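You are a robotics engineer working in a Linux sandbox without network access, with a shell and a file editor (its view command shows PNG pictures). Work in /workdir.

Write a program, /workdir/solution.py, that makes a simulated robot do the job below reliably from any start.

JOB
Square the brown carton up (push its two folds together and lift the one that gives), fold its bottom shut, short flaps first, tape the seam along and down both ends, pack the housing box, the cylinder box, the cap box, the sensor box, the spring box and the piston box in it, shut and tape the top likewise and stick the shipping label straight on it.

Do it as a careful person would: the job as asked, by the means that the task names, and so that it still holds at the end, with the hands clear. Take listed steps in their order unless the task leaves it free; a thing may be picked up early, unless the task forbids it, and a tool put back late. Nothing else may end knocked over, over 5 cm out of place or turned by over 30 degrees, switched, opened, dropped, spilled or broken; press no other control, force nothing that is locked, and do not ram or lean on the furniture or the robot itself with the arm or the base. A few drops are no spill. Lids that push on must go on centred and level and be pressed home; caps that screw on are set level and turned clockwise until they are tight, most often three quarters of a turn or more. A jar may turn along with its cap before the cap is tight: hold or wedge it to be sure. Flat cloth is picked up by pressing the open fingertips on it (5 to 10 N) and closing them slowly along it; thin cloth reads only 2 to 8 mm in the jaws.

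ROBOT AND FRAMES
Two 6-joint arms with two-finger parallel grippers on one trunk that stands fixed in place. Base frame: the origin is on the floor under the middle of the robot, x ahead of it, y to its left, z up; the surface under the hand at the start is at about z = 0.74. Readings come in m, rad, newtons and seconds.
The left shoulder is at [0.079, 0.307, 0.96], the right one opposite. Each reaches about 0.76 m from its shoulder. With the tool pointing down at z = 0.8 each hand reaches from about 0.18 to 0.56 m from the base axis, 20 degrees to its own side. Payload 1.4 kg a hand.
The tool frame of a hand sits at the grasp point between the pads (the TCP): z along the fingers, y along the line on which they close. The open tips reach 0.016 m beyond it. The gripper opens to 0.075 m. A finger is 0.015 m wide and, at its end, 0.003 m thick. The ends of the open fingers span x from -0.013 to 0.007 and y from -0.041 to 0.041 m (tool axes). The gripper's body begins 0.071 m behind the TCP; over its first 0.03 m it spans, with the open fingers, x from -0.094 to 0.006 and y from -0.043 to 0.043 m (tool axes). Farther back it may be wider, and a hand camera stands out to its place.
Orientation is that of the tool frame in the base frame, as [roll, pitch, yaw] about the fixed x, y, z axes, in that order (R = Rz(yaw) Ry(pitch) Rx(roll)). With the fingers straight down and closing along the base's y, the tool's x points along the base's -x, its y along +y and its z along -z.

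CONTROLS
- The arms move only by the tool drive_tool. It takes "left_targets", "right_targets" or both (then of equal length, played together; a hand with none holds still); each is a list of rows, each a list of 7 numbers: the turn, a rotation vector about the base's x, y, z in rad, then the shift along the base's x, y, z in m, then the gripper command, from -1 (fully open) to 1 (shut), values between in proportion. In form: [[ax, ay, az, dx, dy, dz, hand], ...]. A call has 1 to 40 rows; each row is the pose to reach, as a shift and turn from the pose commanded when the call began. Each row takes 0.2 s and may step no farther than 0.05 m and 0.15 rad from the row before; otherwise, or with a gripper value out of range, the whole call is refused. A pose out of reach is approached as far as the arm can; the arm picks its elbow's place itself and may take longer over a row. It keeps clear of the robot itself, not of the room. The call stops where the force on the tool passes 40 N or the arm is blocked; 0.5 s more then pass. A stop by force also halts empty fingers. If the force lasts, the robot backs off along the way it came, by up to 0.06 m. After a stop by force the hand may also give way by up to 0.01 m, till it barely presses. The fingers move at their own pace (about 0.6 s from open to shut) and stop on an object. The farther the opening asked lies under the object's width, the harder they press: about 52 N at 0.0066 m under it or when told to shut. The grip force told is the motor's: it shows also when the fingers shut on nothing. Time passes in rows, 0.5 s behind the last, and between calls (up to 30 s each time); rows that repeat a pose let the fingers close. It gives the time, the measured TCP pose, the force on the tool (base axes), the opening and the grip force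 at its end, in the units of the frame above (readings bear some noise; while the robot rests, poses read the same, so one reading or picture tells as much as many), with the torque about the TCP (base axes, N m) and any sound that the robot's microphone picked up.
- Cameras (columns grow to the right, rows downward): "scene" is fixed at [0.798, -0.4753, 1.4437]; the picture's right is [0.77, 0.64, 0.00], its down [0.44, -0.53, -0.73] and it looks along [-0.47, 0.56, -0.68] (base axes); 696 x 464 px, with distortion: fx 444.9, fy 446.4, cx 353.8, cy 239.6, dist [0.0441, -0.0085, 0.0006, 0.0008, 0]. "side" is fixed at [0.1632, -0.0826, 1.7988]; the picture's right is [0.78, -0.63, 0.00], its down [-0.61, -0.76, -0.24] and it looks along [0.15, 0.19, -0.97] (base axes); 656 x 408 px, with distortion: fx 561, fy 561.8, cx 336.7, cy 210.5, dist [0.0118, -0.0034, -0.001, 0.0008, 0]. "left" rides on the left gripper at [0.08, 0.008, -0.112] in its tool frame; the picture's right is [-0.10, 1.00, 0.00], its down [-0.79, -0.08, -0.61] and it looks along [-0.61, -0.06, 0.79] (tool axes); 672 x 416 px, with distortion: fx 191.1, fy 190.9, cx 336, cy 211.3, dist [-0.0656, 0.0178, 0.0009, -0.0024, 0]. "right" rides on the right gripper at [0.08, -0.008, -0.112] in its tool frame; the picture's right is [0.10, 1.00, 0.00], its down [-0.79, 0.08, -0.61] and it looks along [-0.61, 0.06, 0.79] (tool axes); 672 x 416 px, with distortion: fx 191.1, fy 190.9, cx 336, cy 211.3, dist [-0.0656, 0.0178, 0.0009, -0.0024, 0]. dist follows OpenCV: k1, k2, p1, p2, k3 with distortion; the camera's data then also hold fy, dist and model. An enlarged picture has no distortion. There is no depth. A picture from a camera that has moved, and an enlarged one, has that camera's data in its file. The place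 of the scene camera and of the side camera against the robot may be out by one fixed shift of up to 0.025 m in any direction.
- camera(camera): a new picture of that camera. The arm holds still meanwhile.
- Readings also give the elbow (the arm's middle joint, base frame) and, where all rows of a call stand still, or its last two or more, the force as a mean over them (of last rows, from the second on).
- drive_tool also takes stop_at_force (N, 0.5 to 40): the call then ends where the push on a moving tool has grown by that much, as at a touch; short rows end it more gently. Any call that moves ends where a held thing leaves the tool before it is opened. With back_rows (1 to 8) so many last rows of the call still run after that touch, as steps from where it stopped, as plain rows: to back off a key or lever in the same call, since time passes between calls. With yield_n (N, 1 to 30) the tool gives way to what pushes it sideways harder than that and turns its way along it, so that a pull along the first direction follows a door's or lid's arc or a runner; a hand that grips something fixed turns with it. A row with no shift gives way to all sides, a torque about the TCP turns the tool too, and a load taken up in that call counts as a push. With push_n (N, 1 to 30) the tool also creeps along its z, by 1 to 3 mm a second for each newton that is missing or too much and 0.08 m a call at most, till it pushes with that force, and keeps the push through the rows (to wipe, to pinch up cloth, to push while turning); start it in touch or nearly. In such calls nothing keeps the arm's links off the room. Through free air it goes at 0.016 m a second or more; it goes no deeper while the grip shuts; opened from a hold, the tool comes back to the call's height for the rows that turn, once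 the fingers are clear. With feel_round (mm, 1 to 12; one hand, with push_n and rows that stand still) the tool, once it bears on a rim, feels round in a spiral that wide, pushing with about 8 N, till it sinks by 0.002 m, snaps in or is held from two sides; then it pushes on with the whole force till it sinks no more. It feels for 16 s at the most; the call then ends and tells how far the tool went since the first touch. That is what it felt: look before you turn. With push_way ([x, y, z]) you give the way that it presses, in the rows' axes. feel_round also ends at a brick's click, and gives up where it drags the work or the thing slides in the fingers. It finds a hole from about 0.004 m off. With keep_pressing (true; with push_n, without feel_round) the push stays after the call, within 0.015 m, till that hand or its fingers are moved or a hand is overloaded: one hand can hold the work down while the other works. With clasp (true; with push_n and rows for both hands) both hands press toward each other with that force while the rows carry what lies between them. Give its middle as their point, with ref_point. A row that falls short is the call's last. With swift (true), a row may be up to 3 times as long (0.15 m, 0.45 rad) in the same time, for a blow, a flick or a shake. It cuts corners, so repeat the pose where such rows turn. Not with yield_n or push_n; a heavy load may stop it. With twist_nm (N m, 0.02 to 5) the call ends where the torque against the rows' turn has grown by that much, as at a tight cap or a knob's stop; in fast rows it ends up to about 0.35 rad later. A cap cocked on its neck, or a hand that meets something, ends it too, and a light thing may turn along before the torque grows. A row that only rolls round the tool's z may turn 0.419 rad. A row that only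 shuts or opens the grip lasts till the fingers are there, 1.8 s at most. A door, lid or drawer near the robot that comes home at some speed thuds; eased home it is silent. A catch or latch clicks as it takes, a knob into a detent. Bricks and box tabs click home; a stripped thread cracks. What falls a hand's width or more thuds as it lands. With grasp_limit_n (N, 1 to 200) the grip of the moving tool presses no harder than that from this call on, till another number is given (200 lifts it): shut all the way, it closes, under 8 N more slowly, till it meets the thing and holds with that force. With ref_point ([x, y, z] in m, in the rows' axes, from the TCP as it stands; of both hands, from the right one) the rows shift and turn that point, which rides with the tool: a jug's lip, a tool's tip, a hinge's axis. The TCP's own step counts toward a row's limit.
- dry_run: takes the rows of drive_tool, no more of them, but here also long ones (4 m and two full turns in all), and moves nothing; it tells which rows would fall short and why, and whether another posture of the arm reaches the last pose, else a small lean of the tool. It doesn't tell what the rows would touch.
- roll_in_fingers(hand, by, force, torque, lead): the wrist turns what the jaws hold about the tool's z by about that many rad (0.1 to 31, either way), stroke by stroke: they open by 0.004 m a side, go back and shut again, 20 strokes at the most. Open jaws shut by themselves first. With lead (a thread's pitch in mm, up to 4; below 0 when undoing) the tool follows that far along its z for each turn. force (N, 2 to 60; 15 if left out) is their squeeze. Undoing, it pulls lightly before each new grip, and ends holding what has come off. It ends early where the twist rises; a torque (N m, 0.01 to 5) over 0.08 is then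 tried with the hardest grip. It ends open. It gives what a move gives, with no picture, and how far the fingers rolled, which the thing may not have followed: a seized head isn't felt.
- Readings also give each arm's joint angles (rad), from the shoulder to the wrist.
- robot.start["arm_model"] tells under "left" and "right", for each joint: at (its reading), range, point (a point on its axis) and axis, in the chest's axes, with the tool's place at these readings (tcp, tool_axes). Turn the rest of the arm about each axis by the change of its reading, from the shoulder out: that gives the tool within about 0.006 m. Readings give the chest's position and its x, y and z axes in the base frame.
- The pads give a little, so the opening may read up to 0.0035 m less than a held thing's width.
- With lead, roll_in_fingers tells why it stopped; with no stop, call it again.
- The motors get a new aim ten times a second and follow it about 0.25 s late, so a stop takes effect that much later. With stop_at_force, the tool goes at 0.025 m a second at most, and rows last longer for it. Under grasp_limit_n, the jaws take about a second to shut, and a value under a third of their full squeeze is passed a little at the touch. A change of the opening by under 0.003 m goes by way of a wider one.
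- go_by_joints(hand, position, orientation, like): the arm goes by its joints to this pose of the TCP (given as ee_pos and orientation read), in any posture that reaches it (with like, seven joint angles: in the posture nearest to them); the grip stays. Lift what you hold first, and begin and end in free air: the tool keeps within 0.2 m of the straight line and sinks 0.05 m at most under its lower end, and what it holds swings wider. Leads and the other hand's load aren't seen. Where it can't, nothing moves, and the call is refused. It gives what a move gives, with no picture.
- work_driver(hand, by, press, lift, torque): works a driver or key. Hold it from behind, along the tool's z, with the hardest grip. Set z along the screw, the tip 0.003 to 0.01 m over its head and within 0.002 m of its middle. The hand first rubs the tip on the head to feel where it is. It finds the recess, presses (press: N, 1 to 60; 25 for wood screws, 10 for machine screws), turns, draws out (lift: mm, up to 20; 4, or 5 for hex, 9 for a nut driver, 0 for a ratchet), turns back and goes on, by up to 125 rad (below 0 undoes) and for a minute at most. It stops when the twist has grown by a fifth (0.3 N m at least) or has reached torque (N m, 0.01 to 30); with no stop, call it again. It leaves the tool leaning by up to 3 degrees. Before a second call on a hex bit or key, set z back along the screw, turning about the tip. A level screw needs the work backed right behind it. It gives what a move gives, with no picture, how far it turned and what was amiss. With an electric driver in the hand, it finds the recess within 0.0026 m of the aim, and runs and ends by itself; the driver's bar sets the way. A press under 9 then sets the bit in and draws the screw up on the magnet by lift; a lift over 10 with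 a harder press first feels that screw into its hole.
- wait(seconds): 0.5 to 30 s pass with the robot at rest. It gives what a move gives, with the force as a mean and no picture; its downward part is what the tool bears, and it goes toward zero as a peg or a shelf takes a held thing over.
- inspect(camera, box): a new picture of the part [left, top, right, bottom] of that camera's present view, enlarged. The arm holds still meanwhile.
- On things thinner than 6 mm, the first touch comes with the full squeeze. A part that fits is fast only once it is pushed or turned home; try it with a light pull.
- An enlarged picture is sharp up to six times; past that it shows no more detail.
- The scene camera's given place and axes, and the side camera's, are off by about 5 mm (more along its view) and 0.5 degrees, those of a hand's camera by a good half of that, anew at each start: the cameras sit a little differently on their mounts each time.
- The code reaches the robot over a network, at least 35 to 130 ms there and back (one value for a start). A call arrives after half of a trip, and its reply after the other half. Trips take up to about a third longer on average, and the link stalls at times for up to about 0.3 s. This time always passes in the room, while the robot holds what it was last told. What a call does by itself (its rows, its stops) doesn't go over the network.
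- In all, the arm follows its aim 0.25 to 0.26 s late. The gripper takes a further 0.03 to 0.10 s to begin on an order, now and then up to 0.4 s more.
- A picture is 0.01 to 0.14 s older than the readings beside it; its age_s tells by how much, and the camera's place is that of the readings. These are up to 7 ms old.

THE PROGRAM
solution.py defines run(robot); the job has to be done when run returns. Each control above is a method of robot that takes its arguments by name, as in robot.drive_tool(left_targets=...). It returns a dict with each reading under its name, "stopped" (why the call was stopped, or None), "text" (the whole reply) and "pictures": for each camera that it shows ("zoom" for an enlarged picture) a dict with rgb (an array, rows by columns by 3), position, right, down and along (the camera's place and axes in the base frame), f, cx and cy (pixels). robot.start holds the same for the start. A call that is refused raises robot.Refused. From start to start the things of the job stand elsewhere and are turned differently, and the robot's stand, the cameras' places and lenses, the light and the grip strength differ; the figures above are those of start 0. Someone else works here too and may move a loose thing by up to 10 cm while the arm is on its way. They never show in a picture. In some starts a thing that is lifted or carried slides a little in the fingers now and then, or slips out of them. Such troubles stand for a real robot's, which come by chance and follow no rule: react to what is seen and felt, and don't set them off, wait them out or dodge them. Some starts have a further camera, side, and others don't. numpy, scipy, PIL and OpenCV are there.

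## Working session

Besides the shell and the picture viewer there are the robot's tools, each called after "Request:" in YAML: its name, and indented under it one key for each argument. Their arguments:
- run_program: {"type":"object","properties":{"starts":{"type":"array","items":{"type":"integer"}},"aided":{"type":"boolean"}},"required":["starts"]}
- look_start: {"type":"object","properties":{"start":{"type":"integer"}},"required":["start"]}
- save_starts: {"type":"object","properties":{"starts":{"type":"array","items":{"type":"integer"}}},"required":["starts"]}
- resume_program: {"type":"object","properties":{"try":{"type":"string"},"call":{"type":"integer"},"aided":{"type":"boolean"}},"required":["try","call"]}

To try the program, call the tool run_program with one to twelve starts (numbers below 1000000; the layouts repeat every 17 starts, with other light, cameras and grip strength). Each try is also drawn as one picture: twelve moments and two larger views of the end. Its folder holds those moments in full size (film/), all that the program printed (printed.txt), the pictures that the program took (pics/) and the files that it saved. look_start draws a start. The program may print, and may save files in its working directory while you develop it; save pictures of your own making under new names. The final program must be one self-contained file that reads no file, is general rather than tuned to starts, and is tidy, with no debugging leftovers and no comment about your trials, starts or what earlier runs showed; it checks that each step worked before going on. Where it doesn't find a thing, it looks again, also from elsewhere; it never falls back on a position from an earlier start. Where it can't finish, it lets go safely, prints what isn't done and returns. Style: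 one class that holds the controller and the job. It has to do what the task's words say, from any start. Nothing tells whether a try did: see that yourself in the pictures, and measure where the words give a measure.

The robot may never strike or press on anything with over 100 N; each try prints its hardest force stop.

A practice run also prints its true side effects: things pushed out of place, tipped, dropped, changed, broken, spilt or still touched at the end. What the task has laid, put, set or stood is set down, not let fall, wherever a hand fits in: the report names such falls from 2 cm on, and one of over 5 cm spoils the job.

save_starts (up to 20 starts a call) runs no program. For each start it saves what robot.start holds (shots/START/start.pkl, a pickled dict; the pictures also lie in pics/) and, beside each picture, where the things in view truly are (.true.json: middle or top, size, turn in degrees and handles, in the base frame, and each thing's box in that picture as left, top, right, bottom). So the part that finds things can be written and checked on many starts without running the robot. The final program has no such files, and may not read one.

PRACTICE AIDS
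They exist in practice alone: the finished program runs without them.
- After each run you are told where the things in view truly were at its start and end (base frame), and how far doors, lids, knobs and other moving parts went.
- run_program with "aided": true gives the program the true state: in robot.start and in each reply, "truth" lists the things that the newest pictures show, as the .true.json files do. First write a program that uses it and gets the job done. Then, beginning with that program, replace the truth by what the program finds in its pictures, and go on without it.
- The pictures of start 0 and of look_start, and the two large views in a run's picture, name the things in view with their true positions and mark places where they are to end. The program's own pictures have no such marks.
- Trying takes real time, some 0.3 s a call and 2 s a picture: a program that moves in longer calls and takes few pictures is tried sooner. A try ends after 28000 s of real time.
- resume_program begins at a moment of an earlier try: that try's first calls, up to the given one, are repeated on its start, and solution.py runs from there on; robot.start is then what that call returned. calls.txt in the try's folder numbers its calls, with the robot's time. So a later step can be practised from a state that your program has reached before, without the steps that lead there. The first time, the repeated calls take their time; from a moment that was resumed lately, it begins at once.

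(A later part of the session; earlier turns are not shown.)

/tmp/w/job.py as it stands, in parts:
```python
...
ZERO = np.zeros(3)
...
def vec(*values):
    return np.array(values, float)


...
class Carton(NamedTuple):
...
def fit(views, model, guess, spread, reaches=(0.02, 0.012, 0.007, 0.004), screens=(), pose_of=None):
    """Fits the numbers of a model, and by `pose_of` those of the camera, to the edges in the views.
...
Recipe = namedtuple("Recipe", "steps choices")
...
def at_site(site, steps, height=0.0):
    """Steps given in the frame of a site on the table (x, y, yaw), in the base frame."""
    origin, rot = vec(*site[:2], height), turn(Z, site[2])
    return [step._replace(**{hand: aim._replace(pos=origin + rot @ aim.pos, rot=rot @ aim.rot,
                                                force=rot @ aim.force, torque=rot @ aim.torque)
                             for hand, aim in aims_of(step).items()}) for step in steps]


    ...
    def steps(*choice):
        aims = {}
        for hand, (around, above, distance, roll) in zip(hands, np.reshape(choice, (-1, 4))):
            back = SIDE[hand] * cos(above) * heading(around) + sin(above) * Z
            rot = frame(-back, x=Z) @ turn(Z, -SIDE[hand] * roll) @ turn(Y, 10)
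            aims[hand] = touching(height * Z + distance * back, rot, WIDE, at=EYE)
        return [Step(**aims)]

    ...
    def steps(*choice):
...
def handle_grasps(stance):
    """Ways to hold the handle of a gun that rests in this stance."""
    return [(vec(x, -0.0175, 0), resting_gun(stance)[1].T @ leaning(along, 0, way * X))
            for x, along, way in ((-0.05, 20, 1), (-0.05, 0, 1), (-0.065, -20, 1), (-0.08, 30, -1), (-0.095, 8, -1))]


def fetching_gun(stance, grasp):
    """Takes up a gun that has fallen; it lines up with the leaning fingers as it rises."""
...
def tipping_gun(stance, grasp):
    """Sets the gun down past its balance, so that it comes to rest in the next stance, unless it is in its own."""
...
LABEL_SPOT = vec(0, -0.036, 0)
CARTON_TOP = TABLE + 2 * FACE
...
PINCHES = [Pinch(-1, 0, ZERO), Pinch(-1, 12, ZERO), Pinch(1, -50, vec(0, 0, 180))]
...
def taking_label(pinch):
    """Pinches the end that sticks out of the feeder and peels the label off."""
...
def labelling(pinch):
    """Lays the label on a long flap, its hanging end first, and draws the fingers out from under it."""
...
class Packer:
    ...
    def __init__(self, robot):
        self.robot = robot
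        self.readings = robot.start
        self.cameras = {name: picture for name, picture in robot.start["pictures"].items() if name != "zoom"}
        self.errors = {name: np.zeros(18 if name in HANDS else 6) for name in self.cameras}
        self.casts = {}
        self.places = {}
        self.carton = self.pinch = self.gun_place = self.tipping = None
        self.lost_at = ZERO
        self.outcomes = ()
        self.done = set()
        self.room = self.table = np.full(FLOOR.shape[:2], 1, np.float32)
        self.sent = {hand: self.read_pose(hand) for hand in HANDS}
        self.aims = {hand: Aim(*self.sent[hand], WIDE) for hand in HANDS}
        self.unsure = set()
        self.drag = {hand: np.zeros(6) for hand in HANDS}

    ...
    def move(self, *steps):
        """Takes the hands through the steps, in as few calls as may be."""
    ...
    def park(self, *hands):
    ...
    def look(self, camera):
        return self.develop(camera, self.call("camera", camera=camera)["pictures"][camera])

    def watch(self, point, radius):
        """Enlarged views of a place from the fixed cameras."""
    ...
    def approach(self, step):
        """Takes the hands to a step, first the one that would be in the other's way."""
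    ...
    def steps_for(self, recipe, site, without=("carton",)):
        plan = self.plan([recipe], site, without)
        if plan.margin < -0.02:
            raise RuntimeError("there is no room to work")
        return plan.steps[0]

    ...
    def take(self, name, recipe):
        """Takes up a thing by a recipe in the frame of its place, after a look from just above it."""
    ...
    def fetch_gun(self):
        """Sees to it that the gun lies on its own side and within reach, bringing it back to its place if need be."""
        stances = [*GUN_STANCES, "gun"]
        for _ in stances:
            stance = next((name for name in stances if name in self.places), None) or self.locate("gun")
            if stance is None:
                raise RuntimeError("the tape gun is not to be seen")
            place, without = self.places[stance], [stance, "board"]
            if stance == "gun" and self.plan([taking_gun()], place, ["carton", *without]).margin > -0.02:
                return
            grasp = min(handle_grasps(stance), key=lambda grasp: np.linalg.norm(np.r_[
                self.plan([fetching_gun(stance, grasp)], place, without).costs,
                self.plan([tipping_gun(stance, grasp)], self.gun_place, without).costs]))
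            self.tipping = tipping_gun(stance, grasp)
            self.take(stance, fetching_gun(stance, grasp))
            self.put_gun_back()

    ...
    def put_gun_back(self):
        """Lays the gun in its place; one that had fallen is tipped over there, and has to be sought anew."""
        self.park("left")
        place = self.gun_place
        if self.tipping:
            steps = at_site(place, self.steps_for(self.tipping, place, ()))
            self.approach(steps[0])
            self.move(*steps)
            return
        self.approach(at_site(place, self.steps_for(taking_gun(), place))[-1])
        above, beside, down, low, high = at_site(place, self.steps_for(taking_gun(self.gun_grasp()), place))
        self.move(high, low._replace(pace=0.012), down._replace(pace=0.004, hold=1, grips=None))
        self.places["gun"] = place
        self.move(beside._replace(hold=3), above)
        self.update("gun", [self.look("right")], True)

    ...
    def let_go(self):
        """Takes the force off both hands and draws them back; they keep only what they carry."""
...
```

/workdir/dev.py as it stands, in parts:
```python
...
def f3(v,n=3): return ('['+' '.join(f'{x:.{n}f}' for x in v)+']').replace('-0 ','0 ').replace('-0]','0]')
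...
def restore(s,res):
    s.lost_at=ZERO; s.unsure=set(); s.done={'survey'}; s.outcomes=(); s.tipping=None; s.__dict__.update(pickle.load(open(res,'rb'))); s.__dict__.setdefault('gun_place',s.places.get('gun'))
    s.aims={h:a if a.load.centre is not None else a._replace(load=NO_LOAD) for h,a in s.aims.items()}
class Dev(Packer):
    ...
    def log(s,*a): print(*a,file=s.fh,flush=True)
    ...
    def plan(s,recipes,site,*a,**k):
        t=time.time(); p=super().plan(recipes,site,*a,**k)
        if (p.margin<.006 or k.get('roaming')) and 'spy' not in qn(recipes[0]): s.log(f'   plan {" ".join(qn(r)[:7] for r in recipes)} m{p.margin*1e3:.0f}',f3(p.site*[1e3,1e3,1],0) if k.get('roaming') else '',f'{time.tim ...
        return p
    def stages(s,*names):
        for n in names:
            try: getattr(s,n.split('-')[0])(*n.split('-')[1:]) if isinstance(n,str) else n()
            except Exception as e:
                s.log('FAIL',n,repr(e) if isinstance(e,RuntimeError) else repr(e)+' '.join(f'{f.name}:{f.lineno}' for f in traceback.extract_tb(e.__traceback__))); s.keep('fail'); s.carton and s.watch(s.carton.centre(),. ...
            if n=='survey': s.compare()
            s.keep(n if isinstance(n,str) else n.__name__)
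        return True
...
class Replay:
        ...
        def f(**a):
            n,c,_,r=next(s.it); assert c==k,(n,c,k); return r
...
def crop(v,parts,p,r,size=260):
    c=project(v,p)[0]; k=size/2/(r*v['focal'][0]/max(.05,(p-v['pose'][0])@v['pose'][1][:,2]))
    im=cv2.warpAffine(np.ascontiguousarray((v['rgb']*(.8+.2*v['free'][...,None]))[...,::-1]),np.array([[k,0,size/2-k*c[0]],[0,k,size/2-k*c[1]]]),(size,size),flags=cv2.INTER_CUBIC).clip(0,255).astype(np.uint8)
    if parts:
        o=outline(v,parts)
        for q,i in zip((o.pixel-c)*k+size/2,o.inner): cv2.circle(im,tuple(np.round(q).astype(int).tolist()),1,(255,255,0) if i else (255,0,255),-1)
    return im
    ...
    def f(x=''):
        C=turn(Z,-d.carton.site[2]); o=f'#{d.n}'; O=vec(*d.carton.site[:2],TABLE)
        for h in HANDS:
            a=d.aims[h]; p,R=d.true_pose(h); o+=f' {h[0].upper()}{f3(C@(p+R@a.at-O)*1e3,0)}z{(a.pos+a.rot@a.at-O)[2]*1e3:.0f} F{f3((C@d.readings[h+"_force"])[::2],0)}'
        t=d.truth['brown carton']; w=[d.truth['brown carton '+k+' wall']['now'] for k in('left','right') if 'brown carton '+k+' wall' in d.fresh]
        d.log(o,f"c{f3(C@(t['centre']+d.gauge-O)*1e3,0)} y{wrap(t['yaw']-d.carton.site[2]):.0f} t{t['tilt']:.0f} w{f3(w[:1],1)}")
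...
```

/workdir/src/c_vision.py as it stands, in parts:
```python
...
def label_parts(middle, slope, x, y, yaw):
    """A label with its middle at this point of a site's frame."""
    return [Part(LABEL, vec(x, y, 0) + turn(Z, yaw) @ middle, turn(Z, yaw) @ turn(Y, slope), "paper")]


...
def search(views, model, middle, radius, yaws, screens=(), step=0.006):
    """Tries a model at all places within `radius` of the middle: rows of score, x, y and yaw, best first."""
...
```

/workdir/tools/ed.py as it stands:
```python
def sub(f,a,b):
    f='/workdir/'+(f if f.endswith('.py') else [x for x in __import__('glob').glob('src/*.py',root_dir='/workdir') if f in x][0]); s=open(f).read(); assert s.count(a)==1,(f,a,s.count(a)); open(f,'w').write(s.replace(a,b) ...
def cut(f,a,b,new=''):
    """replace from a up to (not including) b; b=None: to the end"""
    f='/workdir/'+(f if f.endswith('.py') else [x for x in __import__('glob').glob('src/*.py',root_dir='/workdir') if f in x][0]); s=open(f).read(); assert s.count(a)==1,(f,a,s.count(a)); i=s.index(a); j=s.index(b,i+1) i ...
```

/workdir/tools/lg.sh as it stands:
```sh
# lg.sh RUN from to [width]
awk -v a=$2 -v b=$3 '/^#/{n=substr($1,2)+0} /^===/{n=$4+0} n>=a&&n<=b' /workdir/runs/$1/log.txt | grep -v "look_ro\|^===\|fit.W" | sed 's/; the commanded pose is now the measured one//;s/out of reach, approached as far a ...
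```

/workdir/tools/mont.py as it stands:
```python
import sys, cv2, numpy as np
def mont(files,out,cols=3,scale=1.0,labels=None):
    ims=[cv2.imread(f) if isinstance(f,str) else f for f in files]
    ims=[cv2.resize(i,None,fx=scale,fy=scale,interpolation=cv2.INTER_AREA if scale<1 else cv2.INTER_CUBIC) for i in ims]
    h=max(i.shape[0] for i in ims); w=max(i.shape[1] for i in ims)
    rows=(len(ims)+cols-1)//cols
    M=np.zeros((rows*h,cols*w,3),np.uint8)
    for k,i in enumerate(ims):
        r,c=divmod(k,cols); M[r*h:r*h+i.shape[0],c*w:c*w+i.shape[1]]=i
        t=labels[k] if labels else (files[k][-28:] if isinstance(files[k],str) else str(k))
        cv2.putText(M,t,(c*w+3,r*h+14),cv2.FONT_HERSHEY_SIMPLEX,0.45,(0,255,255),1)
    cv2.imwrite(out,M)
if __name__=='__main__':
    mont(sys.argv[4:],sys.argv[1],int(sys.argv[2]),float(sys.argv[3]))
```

Request:
run_program:
  starts: [9,7]
  aided: true

```text
start 9: the program crashed; ended at 154 s after 51 calls; force stops 0; side effects: pk gun is still touched; picture: runs/095_start9/film.png
truly, at the start (base frame, m): brown carton middle [0.432, -0.011, 0.742], turned -81.0 degrees; housing box middle [0.478, 0.394, 0.763], turned -73.0 degrees; brown carton inside top [0.392, -0.017, 0.818], turned -81.0 degrees; cylinder box middle [0.511, 0.268, 0.765], turned -78.0 degrees; cap box middle [0.401, 0.373, 0.766], turned -76.0 degrees; sensor box middle [0.434, 0.248, 0.761], turned -72.0 degrees; spring box middle [0.33, 0.355, 0.762], turned -71.0 degrees; piston box middle [0.363, 0.229, 0.763], turned -77.0 degrees; shipping label middle [0.53, -0.424, 0.815], turned -59.0 degrees; order board middle [0.413, 0.306, 0.744], turned -75.0 degrees; brown carton left bottom flap middle [0.347, 0.012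, 0.748], turned to 0.0 degrees (shut 90.0, open 0.0); brown carton front bottom flap middle [0.349, -0.024, 0.742], turned to 0.0 degrees (shut 90.0, open 0.0); brown carton left wall middle [0.426, 0.024, 0.748], turned to 2.0 degrees (shut 90.0, open 0.0); brown carton back bottom flap middle [0.371, -0.172, 0.751], turned to 0.0 degrees (shut 90.0, open 0.0); brown carton right bottom flap middle [0.38, -0.206, 0.744], turned to -0.0 degrees (shut 90.0, open 0.0); brown carton back wall middle [0.454, -0.159, 0.751], turned to 178.0 degrees (shut 90.0, open 0.0)
truly, at the end (base frame, m): brown carton middle [0.432, -0.011, 0.742], turned -81.0 degrees; housing box middle [0.478, 0.394, 0.763], turned -73.0 degrees; brown carton inside top [0.392, -0.017, 0.818], turned -81.0 degrees; cylinder box middle [0.511, 0.268, 0.765], turned -78.0 degrees; cap box middle [0.401, 0.373, 0.766], turned -76.0 degrees; sensor box middle [0.434, 0.248, 0.761], turned -72.0 degrees; spring box middle [0.33, 0.355, 0.762], turned -71.0 degrees; piston box middle [0.363, 0.229, 0.763], turned -77.0 degrees; shipping label middle [0.53, -0.424, 0.815], turned -59.0 degrees; red tape gun middle [0.336, -0.423, 0.841], turned -81.0 degrees; brown carton right bottom flap middle [0.38, -0.206, 0.744], turned to -0.0 degrees (shut 90.0, open 0.0); brown carton back bottom flap middle [0.371, -0.172, 0.751], turned to 0.0 degrees (shut 90.0, open 0.0); brown carton right wall middle [0.459, -0.194, 0.744], turned to 2.0 degrees (shut 90.0, open 0.0); label feeder middle [0.553, -0.41, 0.777], turned -59.0 degrees; brown carton back wall middle [0.454, -0.159, 0.751], turned to 178.0 degrees (shut 90.0, open 0.0); order board middle [0.413, 0.306, 0.744], turned -75.0 degrees
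truly, parts that move: brown carton left bottom flap turns from 90 (shut) to 0 (open) degrees: 0 at the start, 0 to 0 on the way, 0 at the end; brown carton front bottom flap turns from 90 (shut) to 0 (open) degrees: 0 at the start, 0 to 0 on the way, 0 at the end; brown carton left wall turns from 90 (shut) to 0 (open) degrees: 2 at the start, 2 to 2 on the way, 2 at the end; brown carton back bottom flap turns from 90 (shut) to 0 (open) degrees: 0 at the start, 0 to 0 on the way, 0 at the end; brown carton right bottom flap turns from 90 (shut) to 0 (open) degrees: -0 at the start, -0 to -0 on the way, -0 at the end; brown carton back wall turns from 90 (shut) to 0 (open) degrees: 178 at the start, 178 to 178 on the way, 178 at the end; brown carton left top flap turns from 90 (shut) to 0 (open) degrees: 0 at the start, 0 to 0 on the way, 0 at the end; brown carton front top flap turns from 90 (shut) to 0 (open) degrees: 0 at the start, 0 to 0 on the way, 0 at the end
Traceback (most recent call last):
  File "/workdir/dev.py", line 77, in stages
    try: getattr(s,n.split('-')[0])(*n.split('-')[1:]) if isinstance(n,str) else n()
                                                                                 ~^^
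  File "solution.py", line 7, in upset
    d.take('gun',fetching_gun('gun',g)); d.put_gun_back()
                                         ~~~~~~~~~~~~~~^^
  File "/workdir/runs/095_start9/job.py", line 2124, in put_gun_back
    steps = at_site(place, self.steps_for(self.tipping, place, ()))
                           ~~~~~~~~~~~~~~^^^^^^^^^^^^^^^^^^^^^^^^^
  File "/workdir/runs/095_start9/job.py", line 1883, in steps_for
    raise RuntimeError("there is no room to work")
RuntimeError: there is no room to work

During handling of the above exception, another exception occurred:

Traceback (most recent call last):
  File "solution.py", line 15, in run
    d.stages('survey',upset,'fetch_gun') or d.stages('let_go')
    ~~~~~~~~^^^^^^^^^^^^^^^^^^^^^^^^^^^^
  File "/workdir/dev.py", line 79, in stages
    s.log('FAIL',n,repr(e) if isinstance(e,RuntimeError) else repr(e)+' '.join(f'{f.name}:{f.lineno}' for f in traceback.extract_tb(e.__traceback__))); s.keep('fail'); s.carton and s.watch(s.carton.centre(),.25); return False
                                                                                                                                                        ~~~~~~^^^^^^^^
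  File "/workdir/dev.py", line 20, in keep
    pickle.dump({k:v for k,v in s.__dict__.items() if k not in('robot','fh','rec','t0','npic','V','chunk','after','roller','stop','maxfail','nfail')},open(f'state_{tag}.pkl','wb'))
    ~~~~~~~~~~~^^^^^^^^^^^^^^^^^^^^^^^^^^^^^^^^^^^^^^^^^^^^^^^^^^^^^^^^^^^^^^^^^^^^^^^^^^^^^^^^^^^^^^^^^^^^^^^^^^^^^^^^^^^^^^^^^^^^^^^^^^^^^^^^^^^^^^^^^^^^^^^^^^^^^^^^^^^^^^^^^^^^^
AttributeError: Can't get local object 'tipping_gun.<locals>.steps'

start 7: the program crashed; ended at 176 s after 54 calls; force stops 0; side effects: none; picture: runs/095_start7/film.png
truly, at the start (base frame, m): brown carton middle [0.457, -0.124, 0.742], turned -92.0 degrees; housing box middle [0.525, 0.258, 0.763], turned -82.0 degrees; brown carton inside top [0.418, -0.123, 0.818], turned -92.0 degrees; cylinder box middle [0.539, 0.128, 0.765], turned -87.0 degrees; cap box middle [0.445, 0.249, 0.766], turned -85.0 degrees; sensor box middle [0.459, 0.12, 0.761], turned -81.0 degrees; spring box middle [0.373, 0.241, 0.762], turned -80.0 degrees; piston box middle [0.387, 0.112, 0.763], turned -86.0 degrees; shipping label middle [0.648, -0.504, 0.815], turned -71.0 degrees; brown carton back bottom flap middle [0.367, -0.271, 0.751], turned to 0.0 degrees (shut 90.0, open 0.0); brown carton front bottom flap middle [0.373, -0.121, 0.742], turned to 0.0 degrees (shut 90.0, open 0.0); order board middle [0.448, 0.181, 0.744], turned -84.0 degrees; brown carton left bottom flap middle [0.379, -0.086, 0.748], turned to 0.0 degrees (shut 90.0, open 0.0); brown carton right bottom flap middle [0.37, -0.306, 0.744], turned to -0.0 degrees (shut 90.0, open 0.0); brown carton back wall middle [0.451, -0.274, 0.751], turned to 178.0 degrees (shut 90.0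, open 0.0); brown carton left wall middle [0.458, -0.089, 0.748], turned to 2.0 degrees (shut 90.0, open 0.0)
truly, at the end (base frame, m): housing box middle [0.525, 0.258, 0.763], turned -82.0 degrees; brown carton inside top [0.418, -0.123, 0.818], turned -92.0 degrees; cylinder box middle [0.539, 0.128, 0.765], turned -87.0 degrees; cap box middle [0.445, 0.249, 0.766], turned -85.0 degrees; sensor box middle [0.459, 0.12, 0.761], turned -81.0 degrees; spring box middle [0.373, 0.241, 0.762], turned -80.0 degrees; piston box middle [0.387, 0.112, 0.763], turned -86.0 degrees; shipping label middle [0.648, -0.504, 0.815], turned -71.0 degrees; red tape gun middle [0.53, -0.559, 0.769], turned -126.0 degrees; brown carton right top flap middle [0.53, -0.313, 0.744], turned to -0.0 degrees (shut 90.0, open 0.0); brown carton right wall middle [0.45, -0.309, 0.744], turned to 2.0 degrees (shut 90.0, open 0.0); label feeder middle [0.673, -0.495, 0.777], turned -71.0 degrees; brown carton back top flap middle [0.535, -0.278, 0.751], turned to 0.3 degrees (shut 90.0, open 0.0); brown carton back wall middle [0.451, -0.274, 0.751], turned to 178.0 degrees (shut 90.0, open 0.0); brown carton right bottom flap middle [0.37, -0.306, 0.744], turned to -0.0 degrees (shut 90.0, open 0.0); brown carton back bottom flap middle [0.367, -0.271, 0.751], turned to 0.0 degrees (shut 90.0, open 0.0)
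truly, parts that move: brown carton back bottom flap turns from 90 (shut) to 0 (open) degrees: 0 at the start, 0 to 0 on the way, 0 at the end; brown carton front bottom flap turns from 90 (shut) to 0 (open) degrees: 0 at the start, 0 to 0 on the way, 0 at the end; brown carton left bottom flap turns from 90 (shut) to 0 (open) degrees: 0 at the start, 0 to 0 on the way, 0 at the end; brown carton right bottom flap turns from 90 (shut) to 0 (open) degrees: -0 at the start, -0 to -0 on the way, -0 at the end; brown carton back wall turns from 90 (shut) to 0 (open) degrees: 178 at the start, 178 to 178 on the way, 178 at the end; brown carton left wall turns from 90 (shut) to 0 (open) degrees: 2 at the start, 2 to 2 on the way, 2 at the end; brown carton right wall turns from 90 (shut) to 0 (open) degrees: 2 at the start, 2 to 2 on the way, 2 at the end; brown carton left top flap turns from 90 (shut) to 0 (open) degrees: 0 at the start, 0 to 0 on the way, 0 at the end
Traceback (most recent call last):
  File "solution.py", line 15, in run
    d.stages('survey',upset,'fetch_gun') or d.stages('let_go')
    ~~~~~~~~^^^^^^^^^^^^^^^^^^^^^^^^^^^^
  File "/workdir/dev.py", line 81, in stages
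    s.keep(n if isinstance(n,str) else n.__name__)
    ~~~~~~^^^^^^^^^^^^^^^^^^^^^^^^^^^^^^^^^^^^^^^^
  File "/workdir/dev.py", line 20, in keep
    pickle.dump({k:v for k,v in s.__dict__.items() if k not in('robot','fh','rec','t0','npic','V','chunk','after','roller','stop','maxfail','nfail')},open(f'state_{tag}.pkl','wb'))
    ~~~~~~~~~~~^^^^^^^^^^^^^^^^^^^^^^^^^^^^^^^^^^^^^^^^^^^^^^^^^^^^^^^^^^^^^^^^^^^^^^^^^^^^^^^^^^^^^^^^^^^^^^^^^^^^^^^^^^^^^^^^^^^^^^^^^^^^^^^^^^^^^^^^^^^^^^^^^^^^^^^^^^^^^^^^^^^^^
AttributeError: Can't get local object 'tipping_gun.<locals>.steps'
```

```bash
cd /workdir; for s in 9 7; do sh tools/lg.sh 095_start$s 45 999 150 | grep -v "plan "; done; python3 tools/mont.py v/a.png 1 1 runs/095_start9/hang.png runs/095_start7/hang.png
```

```text
#50 take RF[0 0 -6] op21.7 gun[336 -423 841 -81 0]
FAIL <function run.<locals>.upset at 0x7fa6edeb80e0> RuntimeError('there is no room to work')
#50 take RF[0 -1 -6] op21.7 gun[480 -545 836 -105 0]
#52 approac R op21.7 gun[519 -528 865 -133 64]
#53 approac RF[1 0 -4] op21.7 gun[494 -531 871 -134 71]
#54 put_gun RF[4 -2 -4] gun[530 -559 769 -126 0][ WARN:0@0.007] global loadsave.cpp:275 findDecoder imread_('runs/095_start9/hang.png'): can't open/read file: check file path/integrity
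[ WARN:0@0.008] global loadsave.cpp:275 findDecoder imread_('runs/095_start7/hang.png'): can't open/read file: check file path/integrity
Traceback (most recent call last):
  File "/workdir/tools/mont.py", line 14, in <module>
    mont(sys.argv[4:],sys.argv[1],int(sys.argv[2]),float(sys.argv[3]))
    ~~~~^^^^^^^^^^^^^^^^^^^^^^^^^^^^^^^^^^^^^^^^^^^^^^^^^^^^^^^^^^^^^^
  File "/workdir/tools/mont.py", line 4, in mont
    ims=[cv2.resize(i,None,fx=scale,fy=scale,interpolation=cv2.INTER_AREA if scale<1 else cv2.INTER_CUBIC) for i in ims]
         ~~~~~~~~~~^^^^^^^^^^^^^^^^^^^^^^^^^^^^^^^^^^^^^^^^^^^^^^^^^^^^^^^^^^^^^^^^^^^^^^^^^^^^^^^^^^^^^^^
cv2.error: OpenCV(4.12.0) /io/opencv/modules/imgproc/src/resize.cpp:4208: error: (-215:Assertion failed) !ssize.empty() in function 'resize'
```

```bash
cd /workdir; python3 - <<'E'
import sys; sys.path.insert(0,'/workdir/tools')
from ed import *
sub('h_carton','self.tipping = tipping_gun(stance, grasp)','self.fetched = stance, grasp')
sub('h_carton','self.tipping = None','self.fetched = None')
sub('h_carton','if self.tipping:','if self.fetched:')
sub('h_carton','self.steps_for(self.tipping, place, ())','self.steps_for(tipping_gun(*self.fetched), place, ())')
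sub('f_core','self.tipping','self.fetched'); sub('dev.py','s.tipping','s.fetched')
E
cat > solution.py <<'E'
import sys; sys.path.insert(0,'/workdir')
from dev import *
def run(robot):
    d=Dev(robot); S=int(re.search(r'start(\d+)',os.getcwd()).group(1))
    def upset():
        g=handle_grasps('gun')[1]; r=tipping_gun('gun',g); a={7:112,5:90}[S]; up={7:.05,5:0}[S]
        r=Recipe(lambda *c,f=r.steps:at_site(ZERO,f(*c)[:3]+f(*c)[3:4]*(S==5),up),[(a-3,a,a+3),(-.04,0,.1),(-.03,0,.1),(-70,-30,70)])
        d.take('gun',fetching_gun('gun',g)); st=at_site(d.gun_place,d.plan([r],d.gun_place,()).steps[0]); d.approach(st[0]); d.move(*st); d.let_go(); d.park('right')
    def label():
        d.pinch=PINCHES[2]; d.take('label',taking_label(d.pinch)); site=vec(.43,-.08,-40)
        d.approach(at_site(site,labelling(d.pinch).steps())[0])
        vs=d.watch(vec(.43,-.08,.9),.2)+[d.look('right')]
        m=lambda x: label_parts(LABEL_SPOT + vec(0.016, 0, x[3]), x[4], *x[:3] + d.pinch.turned)
        x,_,sh=fit(vs,m,np.r_[site, CARTON_TOP + 0.079, 46], (0.01, 0.01, 10, 0.004, 4)); d.log('hang',f3(x),sh)
        cv2.imwrite('hang.png',np.hstack([crop(v,m(x),m(x)[0].pos,.11,400) for v in vs]))
    if S==9: d.stages('survey',label)
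    else: d.stages('survey',upset); d.stages('fetch_gun')
E
```

```text
(no output)
```

Request:
run_program:
  starts: [9,7,5]
  aided: true

```text
start 9: the program ran to its end; ended at 169 s after 57 calls; force stops 0; side effects: pk label is still touched; picture: runs/096_start9/film.png
truly, at the start (base frame, m): brown carton middle [0.432, -0.011, 0.742], turned -81.0 degrees; housing box middle [0.478, 0.394, 0.763], turned -73.0 degrees; brown carton inside top [0.392, -0.017, 0.818], turned -81.0 degrees; cylinder box middle [0.511, 0.268, 0.765], turned -78.0 degrees; cap box middle [0.401, 0.373, 0.766], turned -76.0 degrees; sensor box middle [0.434, 0.248, 0.761], turned -72.0 degrees; spring box middle [0.33, 0.355, 0.762], turned -71.0 degrees; piston box middle [0.363, 0.229, 0.763], turned -77.0 degrees; shipping label middle [0.53, -0.424, 0.815], turned -59.0 degrees; order board middle [0.413, 0.306, 0.744], turned -75.0 degrees; brown carton left bottom flap middle [0.347, 0.012, 0.748], turned to 0.0 degrees (shut 90.0, open 0.0); brown carton front bottom flap middle [0.349, -0.024, 0.742], turned to 0.0 degrees (shut 90.0, open 0.0); brown carton left wall middle [0.426, 0.024, 0.748], turned to 2.0 degrees (shut 90.0, open 0.0); brown carton back bottom flap middle [0.371, -0.172, 0.751], turned to 0.0 degrees (shut 90.0, open 0.0); brown carton right bottom flap middle [0.38, -0.206, 0.744], turned to -0.0 degrees (shut 90.0, open 0.0); brown carton back wall middle [0.454, -0.159, 0.751], turned to 178.0 degrees (shut 90.0, open 0.0)
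truly, at the end (base frame, m): brown carton middle [0.432, -0.011, 0.742], turned -81.0 degrees; housing box middle [0.478, 0.394, 0.763], turned -73.0 degrees; brown carton inside top [0.392, -0.017, 0.818], turned -81.0 degrees; cylinder box middle [0.511, 0.268, 0.765], turned -78.0 degrees; cap box middle [0.401, 0.373, 0.766], turned -76.0 degrees; sensor box middle [0.434, 0.248, 0.761], turned -72.0 degrees; spring box middle [0.33, 0.355, 0.762], turned -71.0 degrees; piston box middle [0.363, 0.229, 0.763], turned -77.0 degrees; shipping label middle [0.434, -0.041, 0.911], turned 50.0 degrees; brown carton back wall middle [0.454, -0.159, 0.751], turned to 178.0 degrees (shut 90.0, open 0.0); brown carton back top flap middle [0.537, -0.147, 0.751], turned to 0.0 degrees (shut 90.0, open 0.0); brown carton left wall middle [0.426, 0.024, 0.748], turned to 2.0 degrees (shut 90.0, open 0.0); brown carton front top flap middle [0.515, 0.001, 0.742], turned to 0.0 degrees (shut 90.0, open 0.0); brown carton left top flap middle [0.505, 0.035, 0.748], turned to 0.0 degrees (shut 90.0, open 0.0); brown carton right wall middle [0.459, -0.194, 0.744], turned to 2.0 degrees (shut 90.0, open 0.0); brown carton back bottom flap middle [0.371, -0.172, 0.751], turned to 0.0 degrees (shut 90.0, open 0.0)
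truly, parts that move: brown carton left bottom flap turns from 90 (shut) to 0 (open) degrees: 0 at the start, 0 to 0 on the way, 0 at the end; brown carton front bottom flap turns from 90 (shut) to 0 (open) degrees: 0 at the start, 0 to 0 on the way, 0 at the end; brown carton left wall turns from 90 (shut) to 0 (open) degrees: 2 at the start, 2 to 2 on the way, 2 at the end; brown carton back bottom flap turns from 90 (shut) to 0 (open) degrees: 0 at the start, 0 to 0 on the way, 0 at the end; brown carton right bottom flap turns from 90 (shut) to 0 (open) degrees: -0 at the start, -0 to -0 on the way, -0 at the end; brown carton back wall turns from 90 (shut) to 0 (open) degrees: 178 at the start, 178 to 178 on the way, 178 at the end; brown carton left top flap turns from 90 (shut) to 0 (open) degrees: 0 at the start, 0 to 0 on the way, 0 at the end; brown carton front top flap turns from 90 (shut) to 0 (open) degrees: 0 at the start, 0 to 0 on the way, 0 at the end

start 7: the program ran to its end; ended at 221 s after 75 calls; force stops 1, the hardest at 40 N; side effects: pk gun is still touched; picture: runs/096_start7/film.png
truly, at the start (base frame, m): brown carton middle [0.457, -0.124, 0.742], turned -92.0 degrees; housing box middle [0.525, 0.258, 0.763], turned -82.0 degrees; brown carton inside top [0.418, -0.123, 0.818], turned -92.0 degrees; cylinder box middle [0.539, 0.128, 0.765], turned -87.0 degrees; cap box middle [0.445, 0.249, 0.766], turned -85.0 degrees; sensor box middle [0.459, 0.12, 0.761], turned -81.0 degrees; spring box middle [0.373, 0.241, 0.762], turned -80.0 degrees; piston box middle [0.387, 0.112, 0.763], turned -86.0 degrees; shipping label middle [0.648, -0.504, 0.815], turned -71.0 degrees; brown carton back bottom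 flap middle [0.367, -0.271, 0.751], turned to 0.0 degrees (shut 90.0, open 0.0); brown carton front bottom flap middle [0.373, -0.121, 0.742], turned to 0.0 degrees (shut 90.0, open 0.0); order board middle [0.448, 0.181, 0.744], turned -84.0 degrees; brown carton left bottom flap middle [0.379, -0.086, 0.748], turned to 0.0 degrees (shut 90.0, open 0.0); brown carton right bottom flap middle [0.37, -0.306, 0.744], turned to -0.0 degrees (shut 90.0, open 0.0); brown carton back wall middle [0.451, -0.274, 0.751], turned to 178.0 degrees (shut 90.0, open 0.0); brown carton left wall middle [0.458, -0.089, 0.748], turned to 2.0 degrees (shut 90.0, open 0.0)
truly, at the end (base frame, m): brown carton middle [0.457, -0.124, 0.742], turned -92.0 degrees; housing box middle [0.525, 0.258, 0.763], turned -82.0 degrees; brown carton inside top [0.418, -0.123, 0.818], turned -92.0 degrees; cylinder box middle [0.539, 0.128, 0.765], turned -87.0 degrees; cap box middle [0.445, 0.249, 0.766], turned -85.0 degrees; sensor box middle [0.459, 0.12, 0.761], turned -81.0 degrees; spring box middle [0.373, 0.241, 0.762], turned -80.0 degrees; piston box middle [0.387, 0.112, 0.763], turned -86.0 degrees; shipping label middle [0.648, -0.504, 0.815], turned -71.0 degrees; red tape gun middle [0.478, -0.536, 0.826], turned -105.0 degrees; brown carton right wall middle [0.45, -0.31, 0.744], turned to 2.0 degrees (shut 90.0, open 0.0); brown carton right top flap middle [0.53, -0.312, 0.744], turned to -0.0 degrees (shut 90.0, open 0.0); label feeder middle [0.673, -0.495, 0.777], turned -71.0 degrees; brown carton right bottom flap middle [0.37, -0.306, 0.744], turned to -0.0 degrees (shut 90.0, open 0.0); brown carton back wall middle [0.451, -0.274, 0.751], turned to 178.0 degrees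 (shut 90.0, open 0.0); brown carton back top flap middle [0.535, -0.278, 0.751], turned to 0.0 degrees (shut 90.0, open 0.0)
truly, parts that move: brown carton back bottom flap turns from 90 (shut) to 0 (open) degrees: 0 at the start, 0 to 0 on the way, 0 at the end; brown carton front bottom flap turns from 90 (shut) to 0 (open) degrees: 0 at the start, 0 to 0 on the way, 0 at the end; brown carton left bottom flap turns from 90 (shut) to 0 (open) degrees: 0 at the start, 0 to 0 on the way, 0 at the end; brown carton right bottom flap turns from 90 (shut) to 0 (open) degrees: -0 at the start, -0 to -0 on the way, -0 at the end; brown carton back wall turns from 90 (shut) to 0 (open) degrees: 178 at the start, 178 to 178 on the way, 178 at the end; brown carton left wall turns from 90 (shut) to 0 (open) degrees: 2 at the start, 2 to 2 on the way, 2 at the end; brown carton right wall turns from 90 (shut) to 0 (open) degrees: 2 at the start, 2 to 2 on the way, 2 at the end; brown carton left top flap turns from 90 (shut) to 0 (open) degrees: 0 at the start, 0 to 0 on the way, 0 at the end

start 5: the program ran to its end; ended at 339 s after 101 calls; force stops 0; side effects: none; picture: runs/096_start5/film.png
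truly, at the start (base frame, m): housing box middle [0.559, 0.381, 0.763], turned -103.0 degrees; brown carton inside top [0.429, 0.017, 0.818], turned -93.0 degrees; cylinder box middle [0.526, 0.255, 0.765], turned -108.0 degrees; cap box middle [0.482, 0.401, 0.766], turned -106.0 degrees; sensor box middle [0.449, 0.275, 0.761], turned -102.0 degrees; spring box middle [0.411, 0.42, 0.762], turned -101.0 degrees; piston box middle [0.378, 0.294, 0.763], turned -107.0 degrees; shipping label middle [0.593, -0.413, 0.815], turned -107.0 degrees; brown carton front bottom flap middle [0.385, 0.019, 0.742], turned to 0.0 degrees (shut 90.0, open 0.0); brown carton left bottom flap middle [0.391, 0.054, 0.748], turned to 0.0 degrees (shut 90.0, open 0.0); brown carton back bottom flap middle [0.376, -0.13, 0.751], turned to 0.0 degrees (shut 90.0, open 0.0); brown carton right bottom flap middle [0.378, -0.166, 0.744], turned to -0.0 degrees (shut 90.0, open 0.0); brown carton left wall middle [0.47, 0.049, 0.748], turned to 2.0 degrees (shut 90.0, open 0.0); order board middle [0.46, 0.337, 0.744], turned -105.0 degrees; brown carton back wall middle [0.459, -0.135, 0.751], turned to 178.0 degrees (shut 90.0, open 0.0); brown carton right wall middle [0.457, -0.171, 0.744], turned to 2.0 degrees (shut 90.0, open 0.0)
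truly, at the end (base frame, m): brown carton middle [0.468, 0.014, 0.742], turned -93.0 degrees; housing box middle [0.559, 0.381, 0.763], turned -103.0 degrees; brown carton inside top [0.429, 0.017, 0.818], turned -93.0 degrees; cylinder box middle [0.526, 0.255, 0.765], turned -108.0 degrees; cap box middle [0.482, 0.401, 0.766], turned -106.0 degrees; sensor box middle [0.449, 0.275, 0.761], turned -102.0 degrees; spring box middle [0.411, 0.42, 0.762], turned -101.0 degrees; piston box middle [0.378, 0.294, 0.763], turned -107.0 degrees; shipping label middle [0.598, -0.414, 0.83], turned -107.0 degrees; order board middle [0.46, 0.337, 0.744], turned -105.0 degrees; red tape gun middle [0.511, -0.409, 0.789], turned -101.0 degrees; brown carton right bottom flap middle [0.378, -0.166, 0.744], turned to -0.0 degrees (shut 90.0, open 0.0); brown carton back bottom flap middle [0.376, -0.13, 0.751], turned to 0.0 degrees (shut 90.0, open 0.0); brown carton right wall middle [0.457, -0.171, 0.744], turned to 2.0 degrees (shut 90.0, open 0.0); brown carton back wall middle [0.459, -0.135, 0.751], turned to 178.0 degrees (shut 90.0, open 0.0); brown carton left bottom flap middle [0.391, 0.054, 0.748], turned to 0.0 degrees (shut 90.0, open 0.0)
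truly, parts that move: brown carton front bottom flap turns from 90 (shut) to 0 (open) degrees: 0 at the start, 0 to 0 on the way, 0 at the end; brown carton left bottom flap turns from 90 (shut) to 0 (open) degrees: 0 at the start, 0 to 0 on the way, 0 at the end; brown carton back bottom flap turns from 90 (shut) to 0 (open) degrees: 0 at the start, 0 to 0 on the way, 0 at the end; brown carton right bottom flap turns from 90 (shut) to 0 (open) degrees: -0 at the start, -0 to -0 on the way, -0 at the end; brown carton left wall turns from 90 (shut) to 0 (open) degrees: 2 at the start, 2 to 2 on the way, 2 at the end; brown carton back wall turns from 90 (shut) to 0 (open) degrees: 178 at the start, 178 to 178 on the way, 178 at the end; brown carton right wall turns from 90 (shut) to 0 (open) degrees: 2 at the start, 2 to 2 on the way, 2 at the end; brown carton back top flap turns from 90 (shut) to 0 (open) degrees: 0 at the start, 0 to 0 on the way, 0 at the end
```

```bash
cd /workdir; for s in 9 7 5; do sh tools/lg.sh 096_start$s 45 999 130 | grep -v "plan "; done; python3 tools/mont.py v/a.png 1 1 runs/096_start9/hang.png
```

```text
#51 take R 
#52 take R label[484 -449 897 -59 47]
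#53 approac RF[-6 0 -1] label[449 -64 904 44 48]
#54 approac R label[434 -41 911 50 47]
hang [0.424 -0.081 -39.310 0.916 44.103] 0.6615384615384615
#50 take RF[2 0 -4] op22.1 gun[481 -545 837 -104 0]
FAIL <function run.<locals>.upset at 0x7faf33b3fd80> RuntimeError('there is no free way for the right hand')
#73 park Le[35 67 -69] gun[478 -536 826 -105 3] !! stopped in row 10 (left hand): the force on the tool passed its limit at 40 N (
FAIL fetch_gun RuntimeError('stopped in row 10 (left hand): the force on the tool passed its limit at 40 N (the readings are from 
#49 take RF[0 0 -5] op21.8 gun[434 -462 840 -78 23]
#50 approac R op21.8 gun[588 -302 999 -64 43]
#51 approac R op21.8 gun[555 -441 919 -52 86]
#52 approac R op21.8 gun[530 -491 869 -56 88]
#53 move Re[8 3 11]F[6 4 4] gun[506 -509 796 -47 90]
#54 let_go L R 
#55 park R label[598 -414 830 -107 0] gun[511 -409 789 -101 58]
FAIL fetch_gun RuntimeError('the tape gun is not to be seen')
```

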